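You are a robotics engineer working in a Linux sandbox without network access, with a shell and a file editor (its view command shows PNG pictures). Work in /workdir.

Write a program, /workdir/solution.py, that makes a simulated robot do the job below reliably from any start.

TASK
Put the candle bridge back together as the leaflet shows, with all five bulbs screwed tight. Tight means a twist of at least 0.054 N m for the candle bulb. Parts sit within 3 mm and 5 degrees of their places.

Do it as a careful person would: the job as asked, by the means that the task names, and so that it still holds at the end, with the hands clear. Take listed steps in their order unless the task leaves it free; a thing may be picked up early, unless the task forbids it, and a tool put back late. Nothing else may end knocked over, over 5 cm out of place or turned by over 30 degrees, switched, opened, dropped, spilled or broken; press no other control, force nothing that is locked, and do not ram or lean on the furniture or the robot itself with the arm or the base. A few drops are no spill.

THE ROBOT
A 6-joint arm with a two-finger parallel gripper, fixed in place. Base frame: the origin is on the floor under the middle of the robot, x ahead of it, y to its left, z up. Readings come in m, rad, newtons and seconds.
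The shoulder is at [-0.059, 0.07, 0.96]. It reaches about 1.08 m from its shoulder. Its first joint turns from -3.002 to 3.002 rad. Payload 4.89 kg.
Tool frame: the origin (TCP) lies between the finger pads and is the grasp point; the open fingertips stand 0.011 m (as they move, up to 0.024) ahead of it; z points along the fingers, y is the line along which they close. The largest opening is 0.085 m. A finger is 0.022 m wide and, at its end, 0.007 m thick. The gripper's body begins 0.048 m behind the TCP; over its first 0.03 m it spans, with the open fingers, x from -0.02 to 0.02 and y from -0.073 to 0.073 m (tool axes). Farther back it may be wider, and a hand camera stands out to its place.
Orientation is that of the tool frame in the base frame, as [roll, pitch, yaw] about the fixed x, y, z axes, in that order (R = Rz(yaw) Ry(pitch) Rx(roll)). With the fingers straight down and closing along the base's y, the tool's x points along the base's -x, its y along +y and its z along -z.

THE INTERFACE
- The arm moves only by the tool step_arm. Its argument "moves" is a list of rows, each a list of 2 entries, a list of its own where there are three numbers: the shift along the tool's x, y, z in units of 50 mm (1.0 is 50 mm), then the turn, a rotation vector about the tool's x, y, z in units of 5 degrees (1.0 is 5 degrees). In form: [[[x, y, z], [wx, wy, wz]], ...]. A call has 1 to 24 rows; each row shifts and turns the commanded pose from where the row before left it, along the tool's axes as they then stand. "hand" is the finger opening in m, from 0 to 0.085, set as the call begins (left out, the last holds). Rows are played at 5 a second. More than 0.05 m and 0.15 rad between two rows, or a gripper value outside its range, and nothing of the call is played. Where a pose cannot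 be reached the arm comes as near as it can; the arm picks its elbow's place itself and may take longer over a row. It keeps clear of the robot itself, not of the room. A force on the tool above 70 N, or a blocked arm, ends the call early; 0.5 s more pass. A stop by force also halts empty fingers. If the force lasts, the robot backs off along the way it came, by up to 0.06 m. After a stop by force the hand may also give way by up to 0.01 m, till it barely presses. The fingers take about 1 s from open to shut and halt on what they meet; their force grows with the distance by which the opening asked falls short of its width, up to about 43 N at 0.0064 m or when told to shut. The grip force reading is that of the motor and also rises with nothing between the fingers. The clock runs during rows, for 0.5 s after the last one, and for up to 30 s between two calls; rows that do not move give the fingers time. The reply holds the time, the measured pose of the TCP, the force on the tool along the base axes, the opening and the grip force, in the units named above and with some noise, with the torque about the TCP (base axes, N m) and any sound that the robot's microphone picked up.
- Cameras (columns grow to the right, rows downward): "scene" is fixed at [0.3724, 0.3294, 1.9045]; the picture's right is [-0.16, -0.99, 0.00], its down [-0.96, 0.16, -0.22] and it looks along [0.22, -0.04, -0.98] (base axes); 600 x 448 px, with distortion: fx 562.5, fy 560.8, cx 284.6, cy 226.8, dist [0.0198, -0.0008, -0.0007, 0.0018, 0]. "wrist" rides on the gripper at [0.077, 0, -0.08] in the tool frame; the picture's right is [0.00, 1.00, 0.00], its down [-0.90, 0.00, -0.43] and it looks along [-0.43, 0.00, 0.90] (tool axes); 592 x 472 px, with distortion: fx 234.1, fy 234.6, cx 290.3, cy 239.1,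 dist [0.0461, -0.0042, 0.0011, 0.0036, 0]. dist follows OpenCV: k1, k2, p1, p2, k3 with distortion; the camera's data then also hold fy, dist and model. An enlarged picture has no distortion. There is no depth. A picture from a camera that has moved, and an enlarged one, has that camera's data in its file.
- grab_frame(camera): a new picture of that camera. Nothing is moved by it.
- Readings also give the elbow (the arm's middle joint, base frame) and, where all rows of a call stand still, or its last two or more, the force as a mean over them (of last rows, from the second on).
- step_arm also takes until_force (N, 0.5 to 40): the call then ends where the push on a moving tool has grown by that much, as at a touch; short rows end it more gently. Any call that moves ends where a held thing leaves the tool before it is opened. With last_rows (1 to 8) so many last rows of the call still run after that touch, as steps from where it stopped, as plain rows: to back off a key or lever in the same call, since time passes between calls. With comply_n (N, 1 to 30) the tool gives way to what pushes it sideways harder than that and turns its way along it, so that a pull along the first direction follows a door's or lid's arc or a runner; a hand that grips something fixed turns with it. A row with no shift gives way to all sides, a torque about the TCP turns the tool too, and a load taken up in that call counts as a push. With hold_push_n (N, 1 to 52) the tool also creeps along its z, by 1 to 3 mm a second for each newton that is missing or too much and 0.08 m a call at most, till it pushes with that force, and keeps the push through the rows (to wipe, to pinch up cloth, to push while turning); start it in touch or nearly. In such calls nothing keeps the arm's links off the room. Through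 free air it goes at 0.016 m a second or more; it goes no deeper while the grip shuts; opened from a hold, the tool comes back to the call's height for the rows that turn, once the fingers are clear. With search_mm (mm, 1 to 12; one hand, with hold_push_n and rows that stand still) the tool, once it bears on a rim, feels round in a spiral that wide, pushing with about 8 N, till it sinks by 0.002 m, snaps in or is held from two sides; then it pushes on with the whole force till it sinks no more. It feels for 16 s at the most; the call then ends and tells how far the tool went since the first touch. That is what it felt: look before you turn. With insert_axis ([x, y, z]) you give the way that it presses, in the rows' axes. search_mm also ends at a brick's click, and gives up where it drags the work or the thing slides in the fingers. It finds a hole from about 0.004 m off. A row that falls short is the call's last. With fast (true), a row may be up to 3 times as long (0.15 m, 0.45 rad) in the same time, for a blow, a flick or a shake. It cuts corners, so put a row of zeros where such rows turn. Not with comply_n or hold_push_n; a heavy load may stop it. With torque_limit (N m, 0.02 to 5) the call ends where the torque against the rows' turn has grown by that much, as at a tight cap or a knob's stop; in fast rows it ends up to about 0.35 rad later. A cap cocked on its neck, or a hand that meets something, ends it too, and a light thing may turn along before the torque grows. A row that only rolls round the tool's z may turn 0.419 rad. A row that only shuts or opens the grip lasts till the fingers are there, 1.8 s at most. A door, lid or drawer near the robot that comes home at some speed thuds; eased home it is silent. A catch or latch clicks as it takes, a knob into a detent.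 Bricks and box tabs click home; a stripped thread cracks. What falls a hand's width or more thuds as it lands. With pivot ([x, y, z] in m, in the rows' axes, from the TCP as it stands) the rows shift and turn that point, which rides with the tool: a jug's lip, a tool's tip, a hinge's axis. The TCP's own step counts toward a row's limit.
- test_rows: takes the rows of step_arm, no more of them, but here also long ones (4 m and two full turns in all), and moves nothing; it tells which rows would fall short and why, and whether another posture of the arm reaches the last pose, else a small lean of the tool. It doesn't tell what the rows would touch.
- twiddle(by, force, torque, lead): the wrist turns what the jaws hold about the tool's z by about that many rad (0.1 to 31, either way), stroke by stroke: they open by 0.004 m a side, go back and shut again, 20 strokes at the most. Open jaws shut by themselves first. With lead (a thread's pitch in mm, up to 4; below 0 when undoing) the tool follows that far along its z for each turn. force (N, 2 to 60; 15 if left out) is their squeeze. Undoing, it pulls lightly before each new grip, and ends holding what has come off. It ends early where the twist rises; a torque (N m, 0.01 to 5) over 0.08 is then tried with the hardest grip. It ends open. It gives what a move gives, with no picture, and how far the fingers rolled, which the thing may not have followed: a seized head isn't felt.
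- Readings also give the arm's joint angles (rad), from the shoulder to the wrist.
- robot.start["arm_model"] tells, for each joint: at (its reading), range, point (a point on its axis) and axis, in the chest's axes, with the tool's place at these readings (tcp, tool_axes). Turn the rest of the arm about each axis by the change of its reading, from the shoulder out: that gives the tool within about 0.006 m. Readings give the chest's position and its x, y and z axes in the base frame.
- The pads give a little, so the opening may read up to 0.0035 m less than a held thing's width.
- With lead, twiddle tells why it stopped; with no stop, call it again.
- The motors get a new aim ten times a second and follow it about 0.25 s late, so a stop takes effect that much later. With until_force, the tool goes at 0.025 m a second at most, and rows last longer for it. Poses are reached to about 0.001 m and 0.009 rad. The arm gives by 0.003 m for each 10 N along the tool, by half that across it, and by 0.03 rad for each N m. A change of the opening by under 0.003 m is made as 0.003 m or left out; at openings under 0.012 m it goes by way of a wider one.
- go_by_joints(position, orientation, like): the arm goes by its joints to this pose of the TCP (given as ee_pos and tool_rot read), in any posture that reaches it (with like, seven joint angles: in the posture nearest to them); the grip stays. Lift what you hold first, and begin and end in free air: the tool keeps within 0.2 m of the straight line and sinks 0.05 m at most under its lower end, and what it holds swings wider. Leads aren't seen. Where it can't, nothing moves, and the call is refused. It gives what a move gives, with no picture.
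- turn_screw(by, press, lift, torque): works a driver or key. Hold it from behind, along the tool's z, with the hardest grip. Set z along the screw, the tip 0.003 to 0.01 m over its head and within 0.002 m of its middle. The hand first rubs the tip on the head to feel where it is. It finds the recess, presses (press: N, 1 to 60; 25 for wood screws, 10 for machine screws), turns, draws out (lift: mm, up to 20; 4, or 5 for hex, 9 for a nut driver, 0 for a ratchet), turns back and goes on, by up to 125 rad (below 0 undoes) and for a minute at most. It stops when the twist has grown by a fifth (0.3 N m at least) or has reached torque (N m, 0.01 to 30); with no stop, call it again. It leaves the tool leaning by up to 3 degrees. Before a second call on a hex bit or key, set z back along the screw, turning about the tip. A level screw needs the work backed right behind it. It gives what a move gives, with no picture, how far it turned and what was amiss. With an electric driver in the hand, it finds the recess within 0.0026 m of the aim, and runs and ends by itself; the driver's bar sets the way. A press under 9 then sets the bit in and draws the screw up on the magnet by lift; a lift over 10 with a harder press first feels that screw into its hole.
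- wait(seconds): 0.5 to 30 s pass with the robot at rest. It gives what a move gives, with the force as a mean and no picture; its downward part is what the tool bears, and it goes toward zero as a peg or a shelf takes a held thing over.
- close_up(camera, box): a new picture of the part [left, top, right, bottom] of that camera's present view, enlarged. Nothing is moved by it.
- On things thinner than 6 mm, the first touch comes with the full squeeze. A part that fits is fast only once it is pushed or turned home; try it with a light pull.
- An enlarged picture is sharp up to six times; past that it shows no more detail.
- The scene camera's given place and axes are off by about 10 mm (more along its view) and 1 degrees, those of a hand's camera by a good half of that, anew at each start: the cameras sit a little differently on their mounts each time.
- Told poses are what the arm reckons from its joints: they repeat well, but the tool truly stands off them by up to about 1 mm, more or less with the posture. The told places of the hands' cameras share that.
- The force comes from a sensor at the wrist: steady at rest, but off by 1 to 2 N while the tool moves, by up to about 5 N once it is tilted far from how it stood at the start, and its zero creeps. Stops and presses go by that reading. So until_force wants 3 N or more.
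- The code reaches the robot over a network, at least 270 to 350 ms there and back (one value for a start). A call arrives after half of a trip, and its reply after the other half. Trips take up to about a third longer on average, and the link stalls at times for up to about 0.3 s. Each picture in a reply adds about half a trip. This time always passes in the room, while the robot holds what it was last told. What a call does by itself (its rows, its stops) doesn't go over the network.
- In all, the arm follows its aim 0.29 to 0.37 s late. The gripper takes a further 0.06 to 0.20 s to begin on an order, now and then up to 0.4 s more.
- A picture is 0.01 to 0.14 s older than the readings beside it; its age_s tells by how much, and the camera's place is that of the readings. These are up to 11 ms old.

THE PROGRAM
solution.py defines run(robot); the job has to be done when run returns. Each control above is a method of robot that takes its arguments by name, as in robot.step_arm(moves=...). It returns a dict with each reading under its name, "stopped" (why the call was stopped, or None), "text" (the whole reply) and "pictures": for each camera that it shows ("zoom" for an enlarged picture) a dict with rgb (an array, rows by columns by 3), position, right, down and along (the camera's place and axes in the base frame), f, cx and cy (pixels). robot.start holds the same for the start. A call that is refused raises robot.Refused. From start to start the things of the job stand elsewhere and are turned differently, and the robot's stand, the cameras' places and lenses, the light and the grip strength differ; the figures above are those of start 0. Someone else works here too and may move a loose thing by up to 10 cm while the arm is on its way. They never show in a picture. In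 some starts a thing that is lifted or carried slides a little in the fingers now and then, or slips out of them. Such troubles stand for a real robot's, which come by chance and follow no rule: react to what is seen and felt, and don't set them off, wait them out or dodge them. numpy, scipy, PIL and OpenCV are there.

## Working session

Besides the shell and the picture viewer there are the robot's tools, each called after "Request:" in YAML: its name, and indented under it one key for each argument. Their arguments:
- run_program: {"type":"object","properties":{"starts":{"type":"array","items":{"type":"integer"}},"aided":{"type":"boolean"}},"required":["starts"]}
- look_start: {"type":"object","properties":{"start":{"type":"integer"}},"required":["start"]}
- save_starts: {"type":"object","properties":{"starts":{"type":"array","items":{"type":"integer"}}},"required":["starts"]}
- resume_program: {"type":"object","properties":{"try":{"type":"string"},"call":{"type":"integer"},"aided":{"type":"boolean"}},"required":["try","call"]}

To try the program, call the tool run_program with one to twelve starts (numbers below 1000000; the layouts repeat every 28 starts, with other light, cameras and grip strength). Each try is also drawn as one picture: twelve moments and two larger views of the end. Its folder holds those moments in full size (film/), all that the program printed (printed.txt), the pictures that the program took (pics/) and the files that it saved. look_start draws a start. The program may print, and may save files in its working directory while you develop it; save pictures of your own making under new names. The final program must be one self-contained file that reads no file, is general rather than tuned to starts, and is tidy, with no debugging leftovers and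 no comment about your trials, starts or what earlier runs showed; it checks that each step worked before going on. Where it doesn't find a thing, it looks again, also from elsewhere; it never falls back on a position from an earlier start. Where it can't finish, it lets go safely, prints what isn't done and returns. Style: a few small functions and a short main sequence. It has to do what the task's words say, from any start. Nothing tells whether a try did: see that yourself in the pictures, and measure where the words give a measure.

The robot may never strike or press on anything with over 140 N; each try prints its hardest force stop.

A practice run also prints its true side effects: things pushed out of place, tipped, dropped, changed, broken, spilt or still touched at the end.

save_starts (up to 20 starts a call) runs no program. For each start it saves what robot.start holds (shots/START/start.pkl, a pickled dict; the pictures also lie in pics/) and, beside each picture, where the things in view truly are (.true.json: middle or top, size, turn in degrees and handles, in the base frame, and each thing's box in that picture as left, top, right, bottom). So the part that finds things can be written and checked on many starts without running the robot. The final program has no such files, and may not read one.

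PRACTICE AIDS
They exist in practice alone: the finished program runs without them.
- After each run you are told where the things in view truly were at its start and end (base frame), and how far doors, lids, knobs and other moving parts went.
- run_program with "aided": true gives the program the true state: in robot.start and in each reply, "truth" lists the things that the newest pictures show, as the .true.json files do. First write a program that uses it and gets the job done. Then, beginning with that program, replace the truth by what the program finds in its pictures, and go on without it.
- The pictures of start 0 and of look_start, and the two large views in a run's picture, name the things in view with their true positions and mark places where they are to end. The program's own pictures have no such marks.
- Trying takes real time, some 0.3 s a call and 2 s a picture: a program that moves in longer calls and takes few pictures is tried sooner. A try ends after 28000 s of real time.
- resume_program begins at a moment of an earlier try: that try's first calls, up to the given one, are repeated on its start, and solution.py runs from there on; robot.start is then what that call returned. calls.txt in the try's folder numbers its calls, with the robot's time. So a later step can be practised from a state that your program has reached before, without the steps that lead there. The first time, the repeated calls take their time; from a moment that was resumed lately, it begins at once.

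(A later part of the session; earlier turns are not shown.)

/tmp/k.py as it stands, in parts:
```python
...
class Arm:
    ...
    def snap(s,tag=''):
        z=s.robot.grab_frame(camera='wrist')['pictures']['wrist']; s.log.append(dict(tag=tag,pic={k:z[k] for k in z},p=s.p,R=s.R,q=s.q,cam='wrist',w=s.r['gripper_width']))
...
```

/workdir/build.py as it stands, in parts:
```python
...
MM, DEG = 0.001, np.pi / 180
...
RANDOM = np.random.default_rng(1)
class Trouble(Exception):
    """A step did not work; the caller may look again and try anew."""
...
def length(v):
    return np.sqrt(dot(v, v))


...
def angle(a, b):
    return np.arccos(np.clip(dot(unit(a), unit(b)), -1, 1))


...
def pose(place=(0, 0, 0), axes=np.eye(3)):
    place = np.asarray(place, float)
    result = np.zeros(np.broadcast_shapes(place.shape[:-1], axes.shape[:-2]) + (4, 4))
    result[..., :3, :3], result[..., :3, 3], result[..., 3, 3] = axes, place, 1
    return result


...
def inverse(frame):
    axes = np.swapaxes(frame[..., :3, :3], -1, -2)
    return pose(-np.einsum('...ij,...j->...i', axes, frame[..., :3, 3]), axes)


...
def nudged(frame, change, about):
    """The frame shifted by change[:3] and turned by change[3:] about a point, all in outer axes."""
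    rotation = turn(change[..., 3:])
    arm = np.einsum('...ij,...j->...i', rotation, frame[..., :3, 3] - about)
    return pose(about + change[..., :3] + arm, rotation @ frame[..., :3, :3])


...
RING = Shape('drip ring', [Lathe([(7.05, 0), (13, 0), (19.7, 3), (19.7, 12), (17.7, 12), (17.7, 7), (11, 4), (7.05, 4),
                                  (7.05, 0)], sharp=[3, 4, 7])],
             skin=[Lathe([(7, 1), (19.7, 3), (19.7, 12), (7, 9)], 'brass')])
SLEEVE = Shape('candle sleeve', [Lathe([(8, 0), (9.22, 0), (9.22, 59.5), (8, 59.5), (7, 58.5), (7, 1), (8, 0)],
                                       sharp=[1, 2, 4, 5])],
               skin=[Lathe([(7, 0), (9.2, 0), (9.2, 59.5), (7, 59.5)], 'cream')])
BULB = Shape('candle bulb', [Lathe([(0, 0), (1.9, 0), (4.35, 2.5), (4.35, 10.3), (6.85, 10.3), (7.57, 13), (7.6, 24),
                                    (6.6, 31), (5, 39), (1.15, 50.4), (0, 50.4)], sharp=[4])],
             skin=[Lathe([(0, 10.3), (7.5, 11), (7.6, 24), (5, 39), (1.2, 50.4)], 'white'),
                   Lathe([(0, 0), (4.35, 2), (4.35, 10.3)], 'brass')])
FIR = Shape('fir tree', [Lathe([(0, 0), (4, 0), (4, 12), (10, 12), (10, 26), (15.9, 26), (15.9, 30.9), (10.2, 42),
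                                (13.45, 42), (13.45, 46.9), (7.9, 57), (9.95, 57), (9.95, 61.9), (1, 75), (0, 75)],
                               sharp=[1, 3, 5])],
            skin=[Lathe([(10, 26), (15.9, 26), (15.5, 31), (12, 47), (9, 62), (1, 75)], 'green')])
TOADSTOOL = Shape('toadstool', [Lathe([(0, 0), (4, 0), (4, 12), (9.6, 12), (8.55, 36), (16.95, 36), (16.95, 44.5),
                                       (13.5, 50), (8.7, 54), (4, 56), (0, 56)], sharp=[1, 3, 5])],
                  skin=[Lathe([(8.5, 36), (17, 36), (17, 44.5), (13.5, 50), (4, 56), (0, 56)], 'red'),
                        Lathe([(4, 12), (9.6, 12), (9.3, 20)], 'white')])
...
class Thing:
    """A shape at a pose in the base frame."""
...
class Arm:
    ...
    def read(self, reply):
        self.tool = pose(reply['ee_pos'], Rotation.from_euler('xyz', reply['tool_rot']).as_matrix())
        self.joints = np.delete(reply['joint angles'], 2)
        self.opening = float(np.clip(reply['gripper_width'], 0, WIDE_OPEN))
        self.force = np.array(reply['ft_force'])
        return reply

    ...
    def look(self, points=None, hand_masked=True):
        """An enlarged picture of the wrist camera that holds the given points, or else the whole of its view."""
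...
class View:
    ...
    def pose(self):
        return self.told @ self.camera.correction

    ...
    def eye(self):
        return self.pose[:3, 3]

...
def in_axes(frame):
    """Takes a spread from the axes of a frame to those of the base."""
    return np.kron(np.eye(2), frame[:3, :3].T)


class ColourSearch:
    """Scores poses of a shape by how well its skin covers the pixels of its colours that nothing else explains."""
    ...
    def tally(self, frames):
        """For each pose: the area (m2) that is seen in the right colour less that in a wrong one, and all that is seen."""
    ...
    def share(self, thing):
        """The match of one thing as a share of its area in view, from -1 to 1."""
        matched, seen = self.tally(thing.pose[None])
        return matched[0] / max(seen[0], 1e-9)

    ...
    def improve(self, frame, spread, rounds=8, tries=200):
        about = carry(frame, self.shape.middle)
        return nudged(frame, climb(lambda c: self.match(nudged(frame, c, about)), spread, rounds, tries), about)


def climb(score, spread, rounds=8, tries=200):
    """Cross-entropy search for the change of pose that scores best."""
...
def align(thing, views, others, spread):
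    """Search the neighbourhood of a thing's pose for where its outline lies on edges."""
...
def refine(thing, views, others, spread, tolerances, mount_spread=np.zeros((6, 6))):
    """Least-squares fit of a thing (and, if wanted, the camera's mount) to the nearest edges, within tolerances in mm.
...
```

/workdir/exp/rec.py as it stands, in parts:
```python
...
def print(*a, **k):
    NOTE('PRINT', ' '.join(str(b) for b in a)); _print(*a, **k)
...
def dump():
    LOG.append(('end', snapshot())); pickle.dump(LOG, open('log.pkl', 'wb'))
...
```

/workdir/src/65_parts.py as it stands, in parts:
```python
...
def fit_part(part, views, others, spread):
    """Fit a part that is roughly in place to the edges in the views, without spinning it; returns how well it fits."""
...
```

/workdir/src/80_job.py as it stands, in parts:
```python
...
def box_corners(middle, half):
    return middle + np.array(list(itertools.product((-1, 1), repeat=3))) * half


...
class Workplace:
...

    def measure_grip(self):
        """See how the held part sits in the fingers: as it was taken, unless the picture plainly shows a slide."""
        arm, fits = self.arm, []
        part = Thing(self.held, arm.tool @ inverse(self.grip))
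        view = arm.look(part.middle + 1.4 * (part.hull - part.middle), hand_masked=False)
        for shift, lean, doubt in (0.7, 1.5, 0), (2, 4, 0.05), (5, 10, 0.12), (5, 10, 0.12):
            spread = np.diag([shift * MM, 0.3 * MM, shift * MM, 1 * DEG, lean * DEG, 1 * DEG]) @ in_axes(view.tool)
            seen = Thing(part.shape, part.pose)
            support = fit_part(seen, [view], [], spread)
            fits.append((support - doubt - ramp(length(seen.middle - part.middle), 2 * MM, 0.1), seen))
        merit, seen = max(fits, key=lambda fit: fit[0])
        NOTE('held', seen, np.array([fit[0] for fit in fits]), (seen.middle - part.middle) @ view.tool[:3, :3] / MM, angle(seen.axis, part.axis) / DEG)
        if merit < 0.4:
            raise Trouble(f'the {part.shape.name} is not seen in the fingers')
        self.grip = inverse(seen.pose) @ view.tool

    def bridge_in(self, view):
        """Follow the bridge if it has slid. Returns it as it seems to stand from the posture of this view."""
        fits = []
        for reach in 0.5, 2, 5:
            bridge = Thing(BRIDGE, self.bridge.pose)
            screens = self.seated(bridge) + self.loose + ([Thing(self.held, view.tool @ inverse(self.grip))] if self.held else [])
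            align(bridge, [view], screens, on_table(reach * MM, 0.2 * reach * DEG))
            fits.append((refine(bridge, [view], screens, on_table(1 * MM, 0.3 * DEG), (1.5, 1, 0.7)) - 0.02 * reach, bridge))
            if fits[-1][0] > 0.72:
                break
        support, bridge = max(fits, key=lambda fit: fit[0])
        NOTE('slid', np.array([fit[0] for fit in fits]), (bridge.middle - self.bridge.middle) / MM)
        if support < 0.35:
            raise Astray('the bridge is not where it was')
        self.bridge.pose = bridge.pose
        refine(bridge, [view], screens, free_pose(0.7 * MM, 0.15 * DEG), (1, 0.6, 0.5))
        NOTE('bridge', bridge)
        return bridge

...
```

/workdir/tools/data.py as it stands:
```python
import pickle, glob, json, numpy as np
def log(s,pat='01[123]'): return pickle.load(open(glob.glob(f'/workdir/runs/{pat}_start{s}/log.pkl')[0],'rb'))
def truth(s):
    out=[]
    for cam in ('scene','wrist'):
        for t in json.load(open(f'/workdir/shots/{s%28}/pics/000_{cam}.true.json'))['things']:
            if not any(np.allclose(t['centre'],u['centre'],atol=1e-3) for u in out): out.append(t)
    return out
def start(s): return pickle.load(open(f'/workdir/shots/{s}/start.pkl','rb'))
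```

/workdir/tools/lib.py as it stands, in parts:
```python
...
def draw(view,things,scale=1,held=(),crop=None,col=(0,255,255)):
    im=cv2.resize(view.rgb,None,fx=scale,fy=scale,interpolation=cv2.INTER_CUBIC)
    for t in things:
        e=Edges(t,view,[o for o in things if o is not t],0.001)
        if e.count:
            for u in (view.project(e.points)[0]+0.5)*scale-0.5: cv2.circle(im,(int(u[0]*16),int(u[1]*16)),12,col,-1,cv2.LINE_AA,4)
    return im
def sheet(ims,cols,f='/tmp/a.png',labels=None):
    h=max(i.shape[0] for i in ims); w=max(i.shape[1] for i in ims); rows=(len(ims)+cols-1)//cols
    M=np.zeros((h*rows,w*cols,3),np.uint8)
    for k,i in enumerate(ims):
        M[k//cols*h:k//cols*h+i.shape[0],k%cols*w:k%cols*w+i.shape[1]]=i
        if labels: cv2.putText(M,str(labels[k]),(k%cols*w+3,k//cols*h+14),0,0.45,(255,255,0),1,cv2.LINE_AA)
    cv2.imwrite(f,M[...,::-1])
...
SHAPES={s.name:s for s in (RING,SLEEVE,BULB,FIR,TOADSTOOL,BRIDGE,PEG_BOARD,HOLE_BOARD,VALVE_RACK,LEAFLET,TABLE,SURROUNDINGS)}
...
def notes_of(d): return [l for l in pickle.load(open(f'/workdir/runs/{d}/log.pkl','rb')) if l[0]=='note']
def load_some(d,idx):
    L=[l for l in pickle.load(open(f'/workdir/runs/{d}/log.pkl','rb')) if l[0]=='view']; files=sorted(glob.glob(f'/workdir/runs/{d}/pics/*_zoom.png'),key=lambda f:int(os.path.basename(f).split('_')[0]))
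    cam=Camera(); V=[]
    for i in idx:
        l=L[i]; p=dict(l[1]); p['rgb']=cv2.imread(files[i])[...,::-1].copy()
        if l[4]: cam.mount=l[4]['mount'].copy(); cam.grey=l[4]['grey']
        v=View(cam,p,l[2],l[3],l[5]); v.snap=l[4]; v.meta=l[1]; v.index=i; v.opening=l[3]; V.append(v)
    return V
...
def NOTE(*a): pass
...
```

View /tmp/a.png

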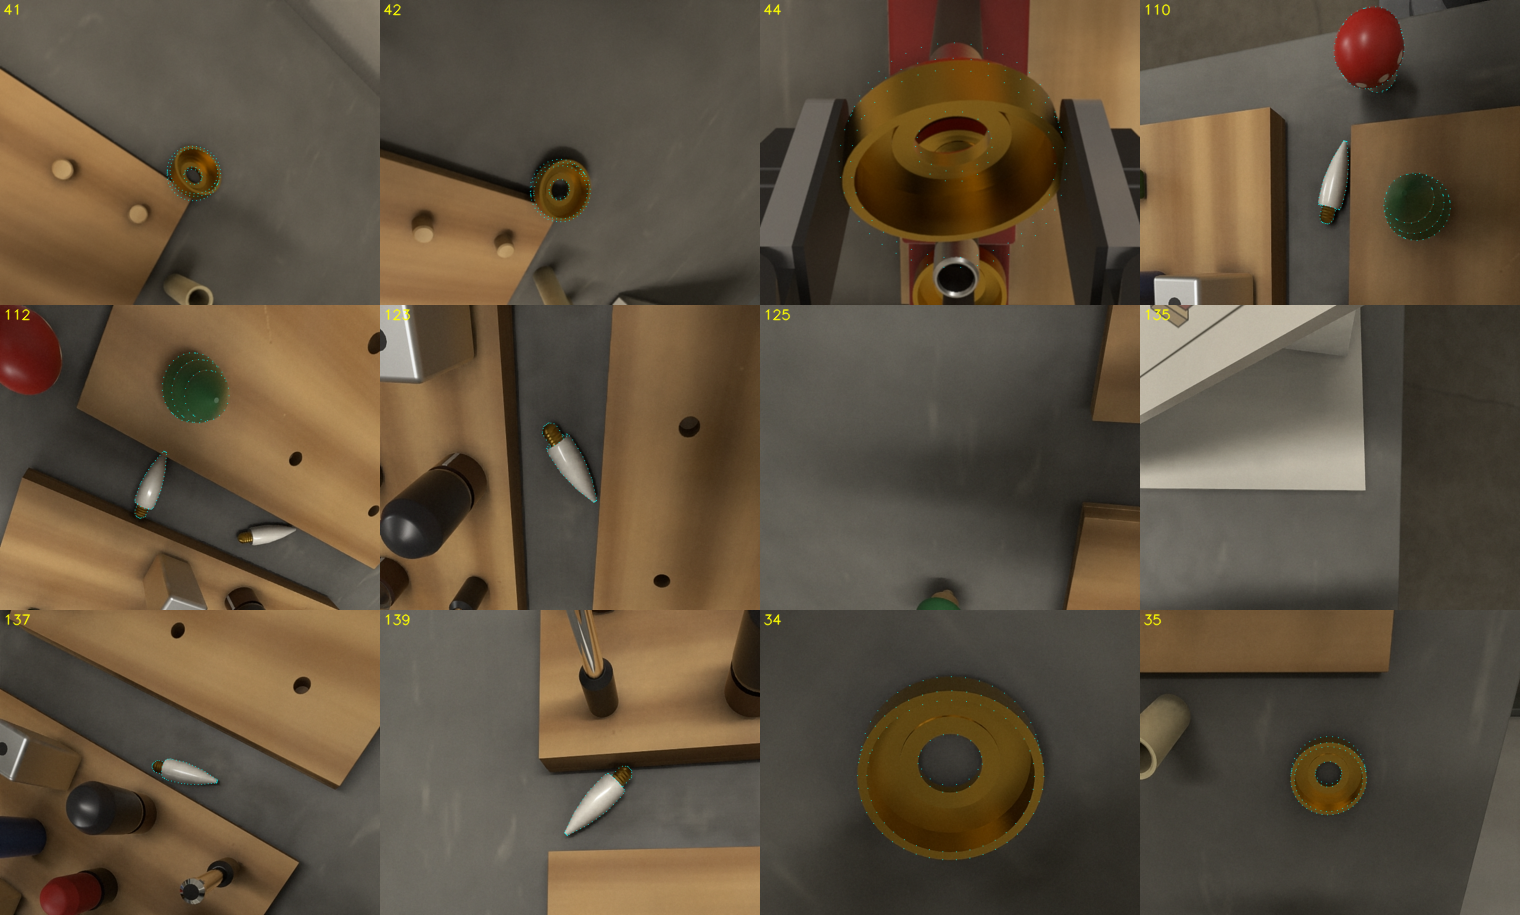

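```bash
cd /workdir; python3 - <<'P'
def sub(f,a,b):
    s=open(f).read(); assert s.count(a)==1,(f,a,s.count(a)); open(f,'w').write(s.replace(a,b))
def between(f,a,b,new):
    s=open(f).read(); i=s.index(a); j=s.index(b,i) if b else len(s); open(f,'w').write(s[:i]+new+s[j:])
f='src/80_job.py'
between(f,"    def measure_grip","    def bridge_in",'''    def measure_grip(self):
        """See how the held part sits in the fingers."""
        part = Thing(self.held, self.arm.tool @ inverse(self.grip))
        view = self.arm.look(np.vstack([part.middle + 1.3 * (part.hull - part.middle), box_corners(part.middle, 15 * MM)]), False)
        merit, seen = fit_in_hand(part, view)
        NOTE('held', seen, merit, (seen.middle - part.middle) @ view.tool[:3, :3] / MM, angle(seen.axis, part.axis) / DEG)
        if merit < 0.45:
            raise Trouble(f'the {part.shape.name} is not seen in the fingers')
        self.grip = inverse(seen.pose) @ view.tool

''')
open('src/65_parts.py','a').write('''

def fit_in_hand(part, view):
    """The held part as it was taken, unless the picture plainly shows that it has slid; and the fit's merit."""
    search, fits = ColourSearch(part.shape, [view]), []

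    def spread(shift, lean):
        return np.diag([shift * MM, 0.3 * MM, shift * MM, 0.4 * lean * DEG, lean * DEG, 0.4 * lean * DEG]) @ in_axes(view.tool)

    for doubt, shift, lean in (0, 0.7, 2), (0.04, 2, 4), *[(0.08, 3, 8), (0.08, 6, 16), (0.08, 10, 30)] * 3:
        seen = Thing(part.shape, part.pose)
        if shift > 2:
            align(seen, [view], [], spread(shift, lean) / 2, search)
        support = fit_part(seen, [view], [], spread(min(shift, 2), min(lean, 5)))
        fits.append((support + 0.2 * search.share(seen) - doubt, seen))
        if len(fits) > 2 and max(merit for merit, _ in fits) > 0.9:
            break
    return max(fits, key=lambda fit: fit[0])
''')
P
cat > /tmp/t4.py <<'E'
exec(open('/workdir/tools/lib.py').read())
import itertools
def cases():
    for d in ['023_start1','023_start10','023_start20','023_start9']:
        for n in notes_of(d):
            if n[1]=='held':
                v=load_some(d,[n[2]])[0]; yield d,v,Thing(SHAPES[v.snap['held']],v.tool@inverse(v.snap['grip'])),Thing(SHAPES[n[3][0][0]],n[3][0][1]),n[3][1]
pickle.dump([(d,v.index) for d,v,*_ in cases()],open('/tmp/c.pkl','wb'))
def local_align(thing,view,spread,search,mode):
    if mode==0: align(thing,[view],[],spread)
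    else:
        about=thing.middle; frame=thing.pose
        score=lambda c:(lambda m,s:m/np.maximum(s,1e-9)*0.5+m/thing.shape.one_side*0.5)(*search.tally(nudged(frame,c,about)))
        if mode==1: thing.pose=search.improve(thing.pose,spread,6,100)
        else: thing.pose=nudged(frame,climb(score,spread,6,100),about)
R=np.random.default_rng(0); res={}
C=list(cases())[::2]
for d,v,prior,seen,m in C:
    if max(m)<0.6: continue
    search=ColourSearch(seen.shape,[v])
    sp=lambda shift,lean:np.diag([shift*MM,0.3*MM,shift*MM,0.4*lean*DEG,lean*DEG,0.4*lean*DEG])@in_axes(v.tool)
    for size in (3,6):
        ch=R.standard_normal(6)@sp(size,2.5*size); p0=nudged(seen.pose,ch,v.tool[:3,3])
        for mode in (0,1,2):
            s=Thing(seen.shape,p0); t=time.time(); local_align(s,v,sp(size,2.5*size),search,mode); sup=fit_part(s,[v],[],sp(2,5)); sup=fit_part(s,[v],[],sp(2,5))
            res.setdefault((seen.shape.name,size,mode),[]).append((length(s.pose[:3,3]-seen.pose[:3,3])<1.5*MM,time.time()-t))
for k in sorted(res): print(k,len(res[k]),np.mean(res[k],0))
E
python3 /tmp/t4.py
```

```text
('candle bulb', 3, 0) 9 [0.111 0.031]
('candle bulb', 3, 1) 9 [0.   0.03]
('candle bulb', 3, 2) 9 [0.   0.03]
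('candle bulb', 6, 0) 9 [0.222 0.029]
('candle bulb', 6, 1) 9 [0.   0.03]
('candle bulb', 6, 2) 9 [0.    0.029]
('candle sleeve', 3, 0) 9 [0.333 0.027]
('candle sleeve', 3, 1) 9 [0.444 0.027]
('candle sleeve', 3, 2) 9 [0.111 0.028]
('candle sleeve', 6, 0) 9 [0.111 0.026]
('candle sleeve', 6, 1) 9 [0.    0.026]
('candle sleeve', 6, 2) 9 [0.    0.027]
('drip ring', 3, 0) 13 [0.846 0.033]
('drip ring', 3, 1) 13 [0.077 0.032]
('drip ring', 3, 2) 13 [0.308 0.031]
('drip ring', 6, 0) 13 [0.308 0.032]
('drip ring', 6, 1) 13 [0.    0.031]
('drip ring', 6, 2) 13 [0.077 0.032]
('fir tree', 3, 0) 3 [1.    0.043]
('fir tree', 3, 1) 3 [0.667 0.041]
('fir tree', 3, 2) 3 [0.333 0.041]
('fir tree', 6, 0) 3 [0.667 0.04 ]
('fir tree', 6, 1) 3 [0.333 0.041]
('fir tree', 6, 2) 3 [0.    0.041]
('toadstool', 3, 0) 1 [1.    0.033]
('toadstool', 3, 1) 1 [1.    0.033]
('toadstool', 3, 2) 1 [1.    0.033]
('toadstool', 6, 0) 1 [0.    0.032]
('toadstool', 6, 1) 1 [0.    0.034]
('toadstool', 6, 2) 1 [0.    0.034]
```

```bash
cd /workdir; cat > /tmp/t5.py <<'E'
exec(open('/workdir/tools/lib.py').read())
C=[]
for d in ['023_start1','023_start10','023_start20','023_start9']:
    for n in notes_of(d):
        if n[1]=='held':
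            v=load_some(d,[n[2]])[0]; C.append((d,v,Thing(SHAPES[n[3][0][0]],n[3][0][1]),max(n[3][1])))
ims=[];lab=[]
for kind,k in ((BULB,5),(SLEEVE,4),(FIR,2),(TOADSTOOL,1)):
    S=sorted([c for c in C if c[2].shape is kind],key=lambda c:c[3]); 
    for i in np.linspace(0,len(S)-1,k).astype(int):
        d,v,s,m=S[i]; ims.append(cv2.resize(draw(v,[s],2),(380,305),interpolation=cv2.INTER_AREA)); lab.append('%s %d %.2f'%(d[9:],v.index,m))
sheet(ims,4,labels=lab)
E
python3 /tmp/t5.py
```

```text
(no output)
```

View /tmp/a.png

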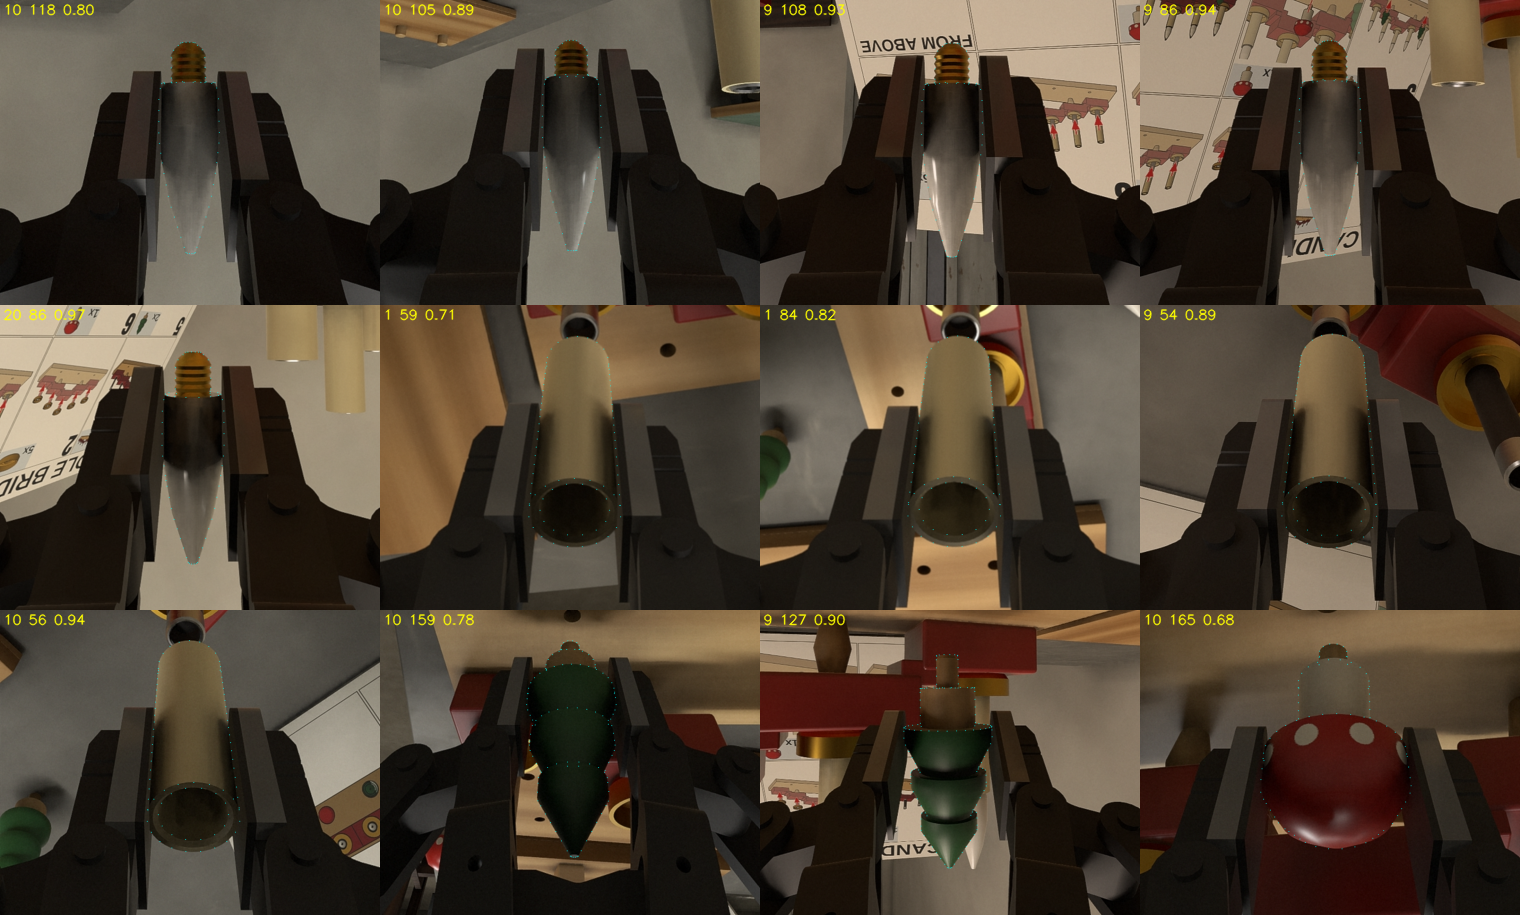

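```bash
cd /workdir; cat > /tmp/t6.py <<'E'
exec(open('/workdir/tools/lib.py').read())
C=[]
for d in ['023_start1','023_start10','023_start20','023_start9']:
    out=[]
    for n in notes_of(d):
        if n[1]=='held':
            v=load_some(d,[n[2]])[0]; C.append((d,v,Thing(SHAPES[n[3][0][0]],n[3][0][1]),max(n[3][1])))
            if length(n[3][2])>1.5 or n[3][3]>2.5: out.append('%d %s %s %.1f'%(n[2],n[3][0][0][-5:],np.round(n[3][2],1),n[3][3]))
    print(d,out)
def edge_map(view):
    tones=view.smooth/view.camera.grey; level=cv2.GaussianBlur(tones,(0,0),3)+0.05; light=tones**2.2
    return np.concatenate([cv2.Sobel(light,cv2.CV_32F,*k,scale=0.25)/level**1.7 for k in((1,0),(0,1))],-1).astype(np.float32)
def wide(part,view,shift,lean,starts,keep=3):
    sp=lambda shift,lean:np.diag([shift*MM,0.2*MM,shift*MM,0.3*lean*DEG*(part.shape is RING),lean*DEG,0.3*lean*DEG*(part.shape is RING)])@in_axes(view.tool)
    fits=[]
    for k in range(starts):
        s=Thing(part.shape,nudged(part.pose,RANDOM.standard_normal(6)@sp(shift,lean),view.tool[:3,3]))
        align(s,[view],[],sp(2,4)); fits.append((refine(s,[view],[],sp(3,8),(2,1.5,1)),s))
    fits=sorted(fits,key=lambda f:-f[0])[:keep]; out=[]
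    for _,s in fits:
        for k in range(3): sup=fit_part(s,[view],[],sp(1.5,4)+np.eye(6)*[0,0,0,.01,.01,.01])
        out.append((sup,s))
    return max(out,key=lambda f:f[0])
R=np.random.default_rng(0); res={}
for d,v,seen,m in C[::2]:
    if m<0.6: continue
    sp=lambda shift,lean:np.diag([shift*MM,0.1*MM,shift*MM,0,lean*DEG,0])@in_axes(v.tool)
    for size in (3,6):
        ch=R.standard_normal(6)@sp(size,2.5*size); p0=Thing(seen.shape,nudged(seen.pose,ch,v.tool[:3,3]))
        t=time.time(); sup,s=wide(p0,v,5,12,30)
        res.setdefault((seen.shape.name,size),[]).append((length((s.pose[:3,3]-seen.pose[:3,3])[:2])/MM,angle(s.axis,seen.axis)/DEG,sup-m,time.time()-t))
for k in sorted(res): print(k,' '.join('%.1f/%.0f/%+.2f'%r[:3] for r in res[k]),'%.1fs'%res[k][0][3])
E
python3 /tmp/t6.py
```

```text
023_start1 ['44  ring [-0.2  0.  -0.1] 3.5']
023_start10 ['38  ring [ 0.  -0.3  3.3] 0.3', '165 stool [0.1 0.8 1.8] 2.2']
023_start20 []
023_start9 ['119  bulb [ 1.  -0.7 -1.3] 0.9']
('candle bulb', 3) 0.0/0/+0.00 1.1/1/+0.00 0.8/1/-0.01 0.1/0/-0.00 0.2/0/+0.00 0.1/0/+0.01 0.7/1/-0.00 5.6/7/+0.02 5.2/7/+0.12 0.4s
('candle bulb', 6) 0.0/1/+0.00 1.1/1/+0.00 1.0/1/-0.01 0.1/0/-0.00 0.2/0/+0.00 0.1/0/+0.01 0.5/0/-0.01 0.1/0/+0.01 10.3/1/-0.07 0.4s
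('candle sleeve', 3) 0.2/0/+0.04 0.1/0/-0.00 0.1/0/+0.01 0.1/0/+0.00 0.0/0/+0.00 0.2/1/+0.01 0.0/0/-0.00 0.3/0/+0.00 0.0/0/+0.00 0.3s
('candle sleeve', 6) 0.2/0/+0.04 0.1/0/-0.00 0.1/0/+0.01 0.0/0/+0.00 0.0/0/+0.00 0.2/1/+0.01 0.0/0/-0.00 0.3/0/+0.02 0.1/0/+0.00 0.3s
('drip ring', 3) 0.1/0/+0.03 0.1/0/+0.00 0.0/0/+0.01 0.0/0/+0.02 0.1/0/+0.02 0.3/1/+0.05 0.0/0/+0.04 0.0/0/+0.01 0.1/0/+0.00 0.0/0/-0.01 0.0/0/+0.01 0.1/0/+0.04 0.1/0/+0.02 0.5s
('drip ring', 6) 0.1/0/+0.03 0.1/0/+0.00 0.0/0/+0.01 5.0/19/-0.37 0.1/0/-0.01 0.2/1/+0.05 0.0/0/+0.02 0.1/0/+0.01 0.0/0/+0.02 3.2/23/-0.27 0.0/0/+0.01 0.0/0/+0.04 0.0/0/+0.02 0.4s
('fir tree', 3) 0.0/0/+0.00 0.0/0/-0.00 0.1/0/-0.01 0.6s
('fir tree', 6) 0.0/0/+0.00 0.0/0/-0.00 0.1/0/-0.01 0.6s
('toadstool', 3) 0.0/0/+0.00 0.5s
('toadstool', 6) 0.0/0/+0.00 0.5s
```

```bash
cd /workdir; grep -E "held <bulb|insert.* 8.00|feel" runs/023_start9/notes.txt | cut -c1-170; cat >> /tmp/t6.py <<'E'
ims=[]
for d,v,seen,m in [c for c in C if c[2].shape is BULB and c[0].endswith('9')][-3:]:
    sup,s=wide(seen,v,5,12,100); print(v.index,m,sup,(s.pose[:3,3]-seen.pose[:3,3])@v.tool[:3,:3]/MM,angle(s.axis,seen.axis)/DEG)
    ims+=[draw(v,[t],2)[:,380:800] for t in(seen,s)]
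sheet(ims[2:],4)
E
sed -i 's/^for d,v,seen,m in C\[::2\]/for d,v,seen,m in []/' /tmp/t6.py; python3 /tmp/t6.py | tail -3
```

```text
v78 c220 held <bulb [635 422 895] t0> (0.91 0.86 0.72 0.71) (0.78 -0.75 -0.90) 0.66
v79 c222 insert stopped in row 9: FORCE 4.51 8.00 (-0.48 0.11) (-2.00 -0.50 -2.40)
v86 c246 held <bulb [635 140 896] t0> (0.94 0.89 0.81 0.82) (0.98 -0.53 -0.80) 0.63
v87 c248 insert stopped in row 9: FORCE 3.85 8.00 (-0.42 -0.82) (0.40 -0.30 0.70)
v97 c286 held <bulb [636 351 923] t0> (0.94 0.89 0.83 0.82) (0.44 -0.52 -0.90) 0.20
v98 c288 insert stopped in row 9: FORCE 3.82 8.00 (-0.64 -0.09) (0.20 -0.50 -0.80)
v108 c327 held <bulb [635 211 924] t1> (0.93 0.88 0.81 0.81) (0.71 -0.17 -1.20) 0.69
v109 c329 insert stopped in row 9: FORCE 4.10 8.00 (-0.92 0.13) (-0.30 -0.40 -0.90)
v119 c368 held <bulb [635 280 950] t1> (0.74 0.78 0.70 0.80) (1.04 -0.66 -1.34) 0.94
v120 c370 insert stopped in row 9: FORCE 1.24 8.00 (-0.27 0.03) (-0.50 -0.20 -0.10)
v120 c371 feel stopped in row 1: it sank and bears again, or is held from two sides 4.34 (-1.57 0.13) (0.80 -1.00 -2.30)
v128 c398 insert stopped in row 8: FORCE 0.12 8.00 (-0.88 -0.17) (-0.90 -0.40 0.60)
v128 c399 feel stopped in row 1: it sank and bears again, or is held from two sides 12.22 (0.12 0.13) (0.20 -0.30 1.00)
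v134 c418 insert None 7.51 8.00 (0.33 -0.58) (1.60 0.60 -0.40)
97 0.9372664532071395 0.9565666481853333 [-2.97  -0.142  4.775] 7.196084809067464
108 0.9258494678393622 0.9241490875109761 [ 0.002 -0.021 -0.014] 0.10563162038895893
119 0.8030676698649326 0.9264509166183525 [-2.85  -0.196  4.564] 6.830526918422933
```

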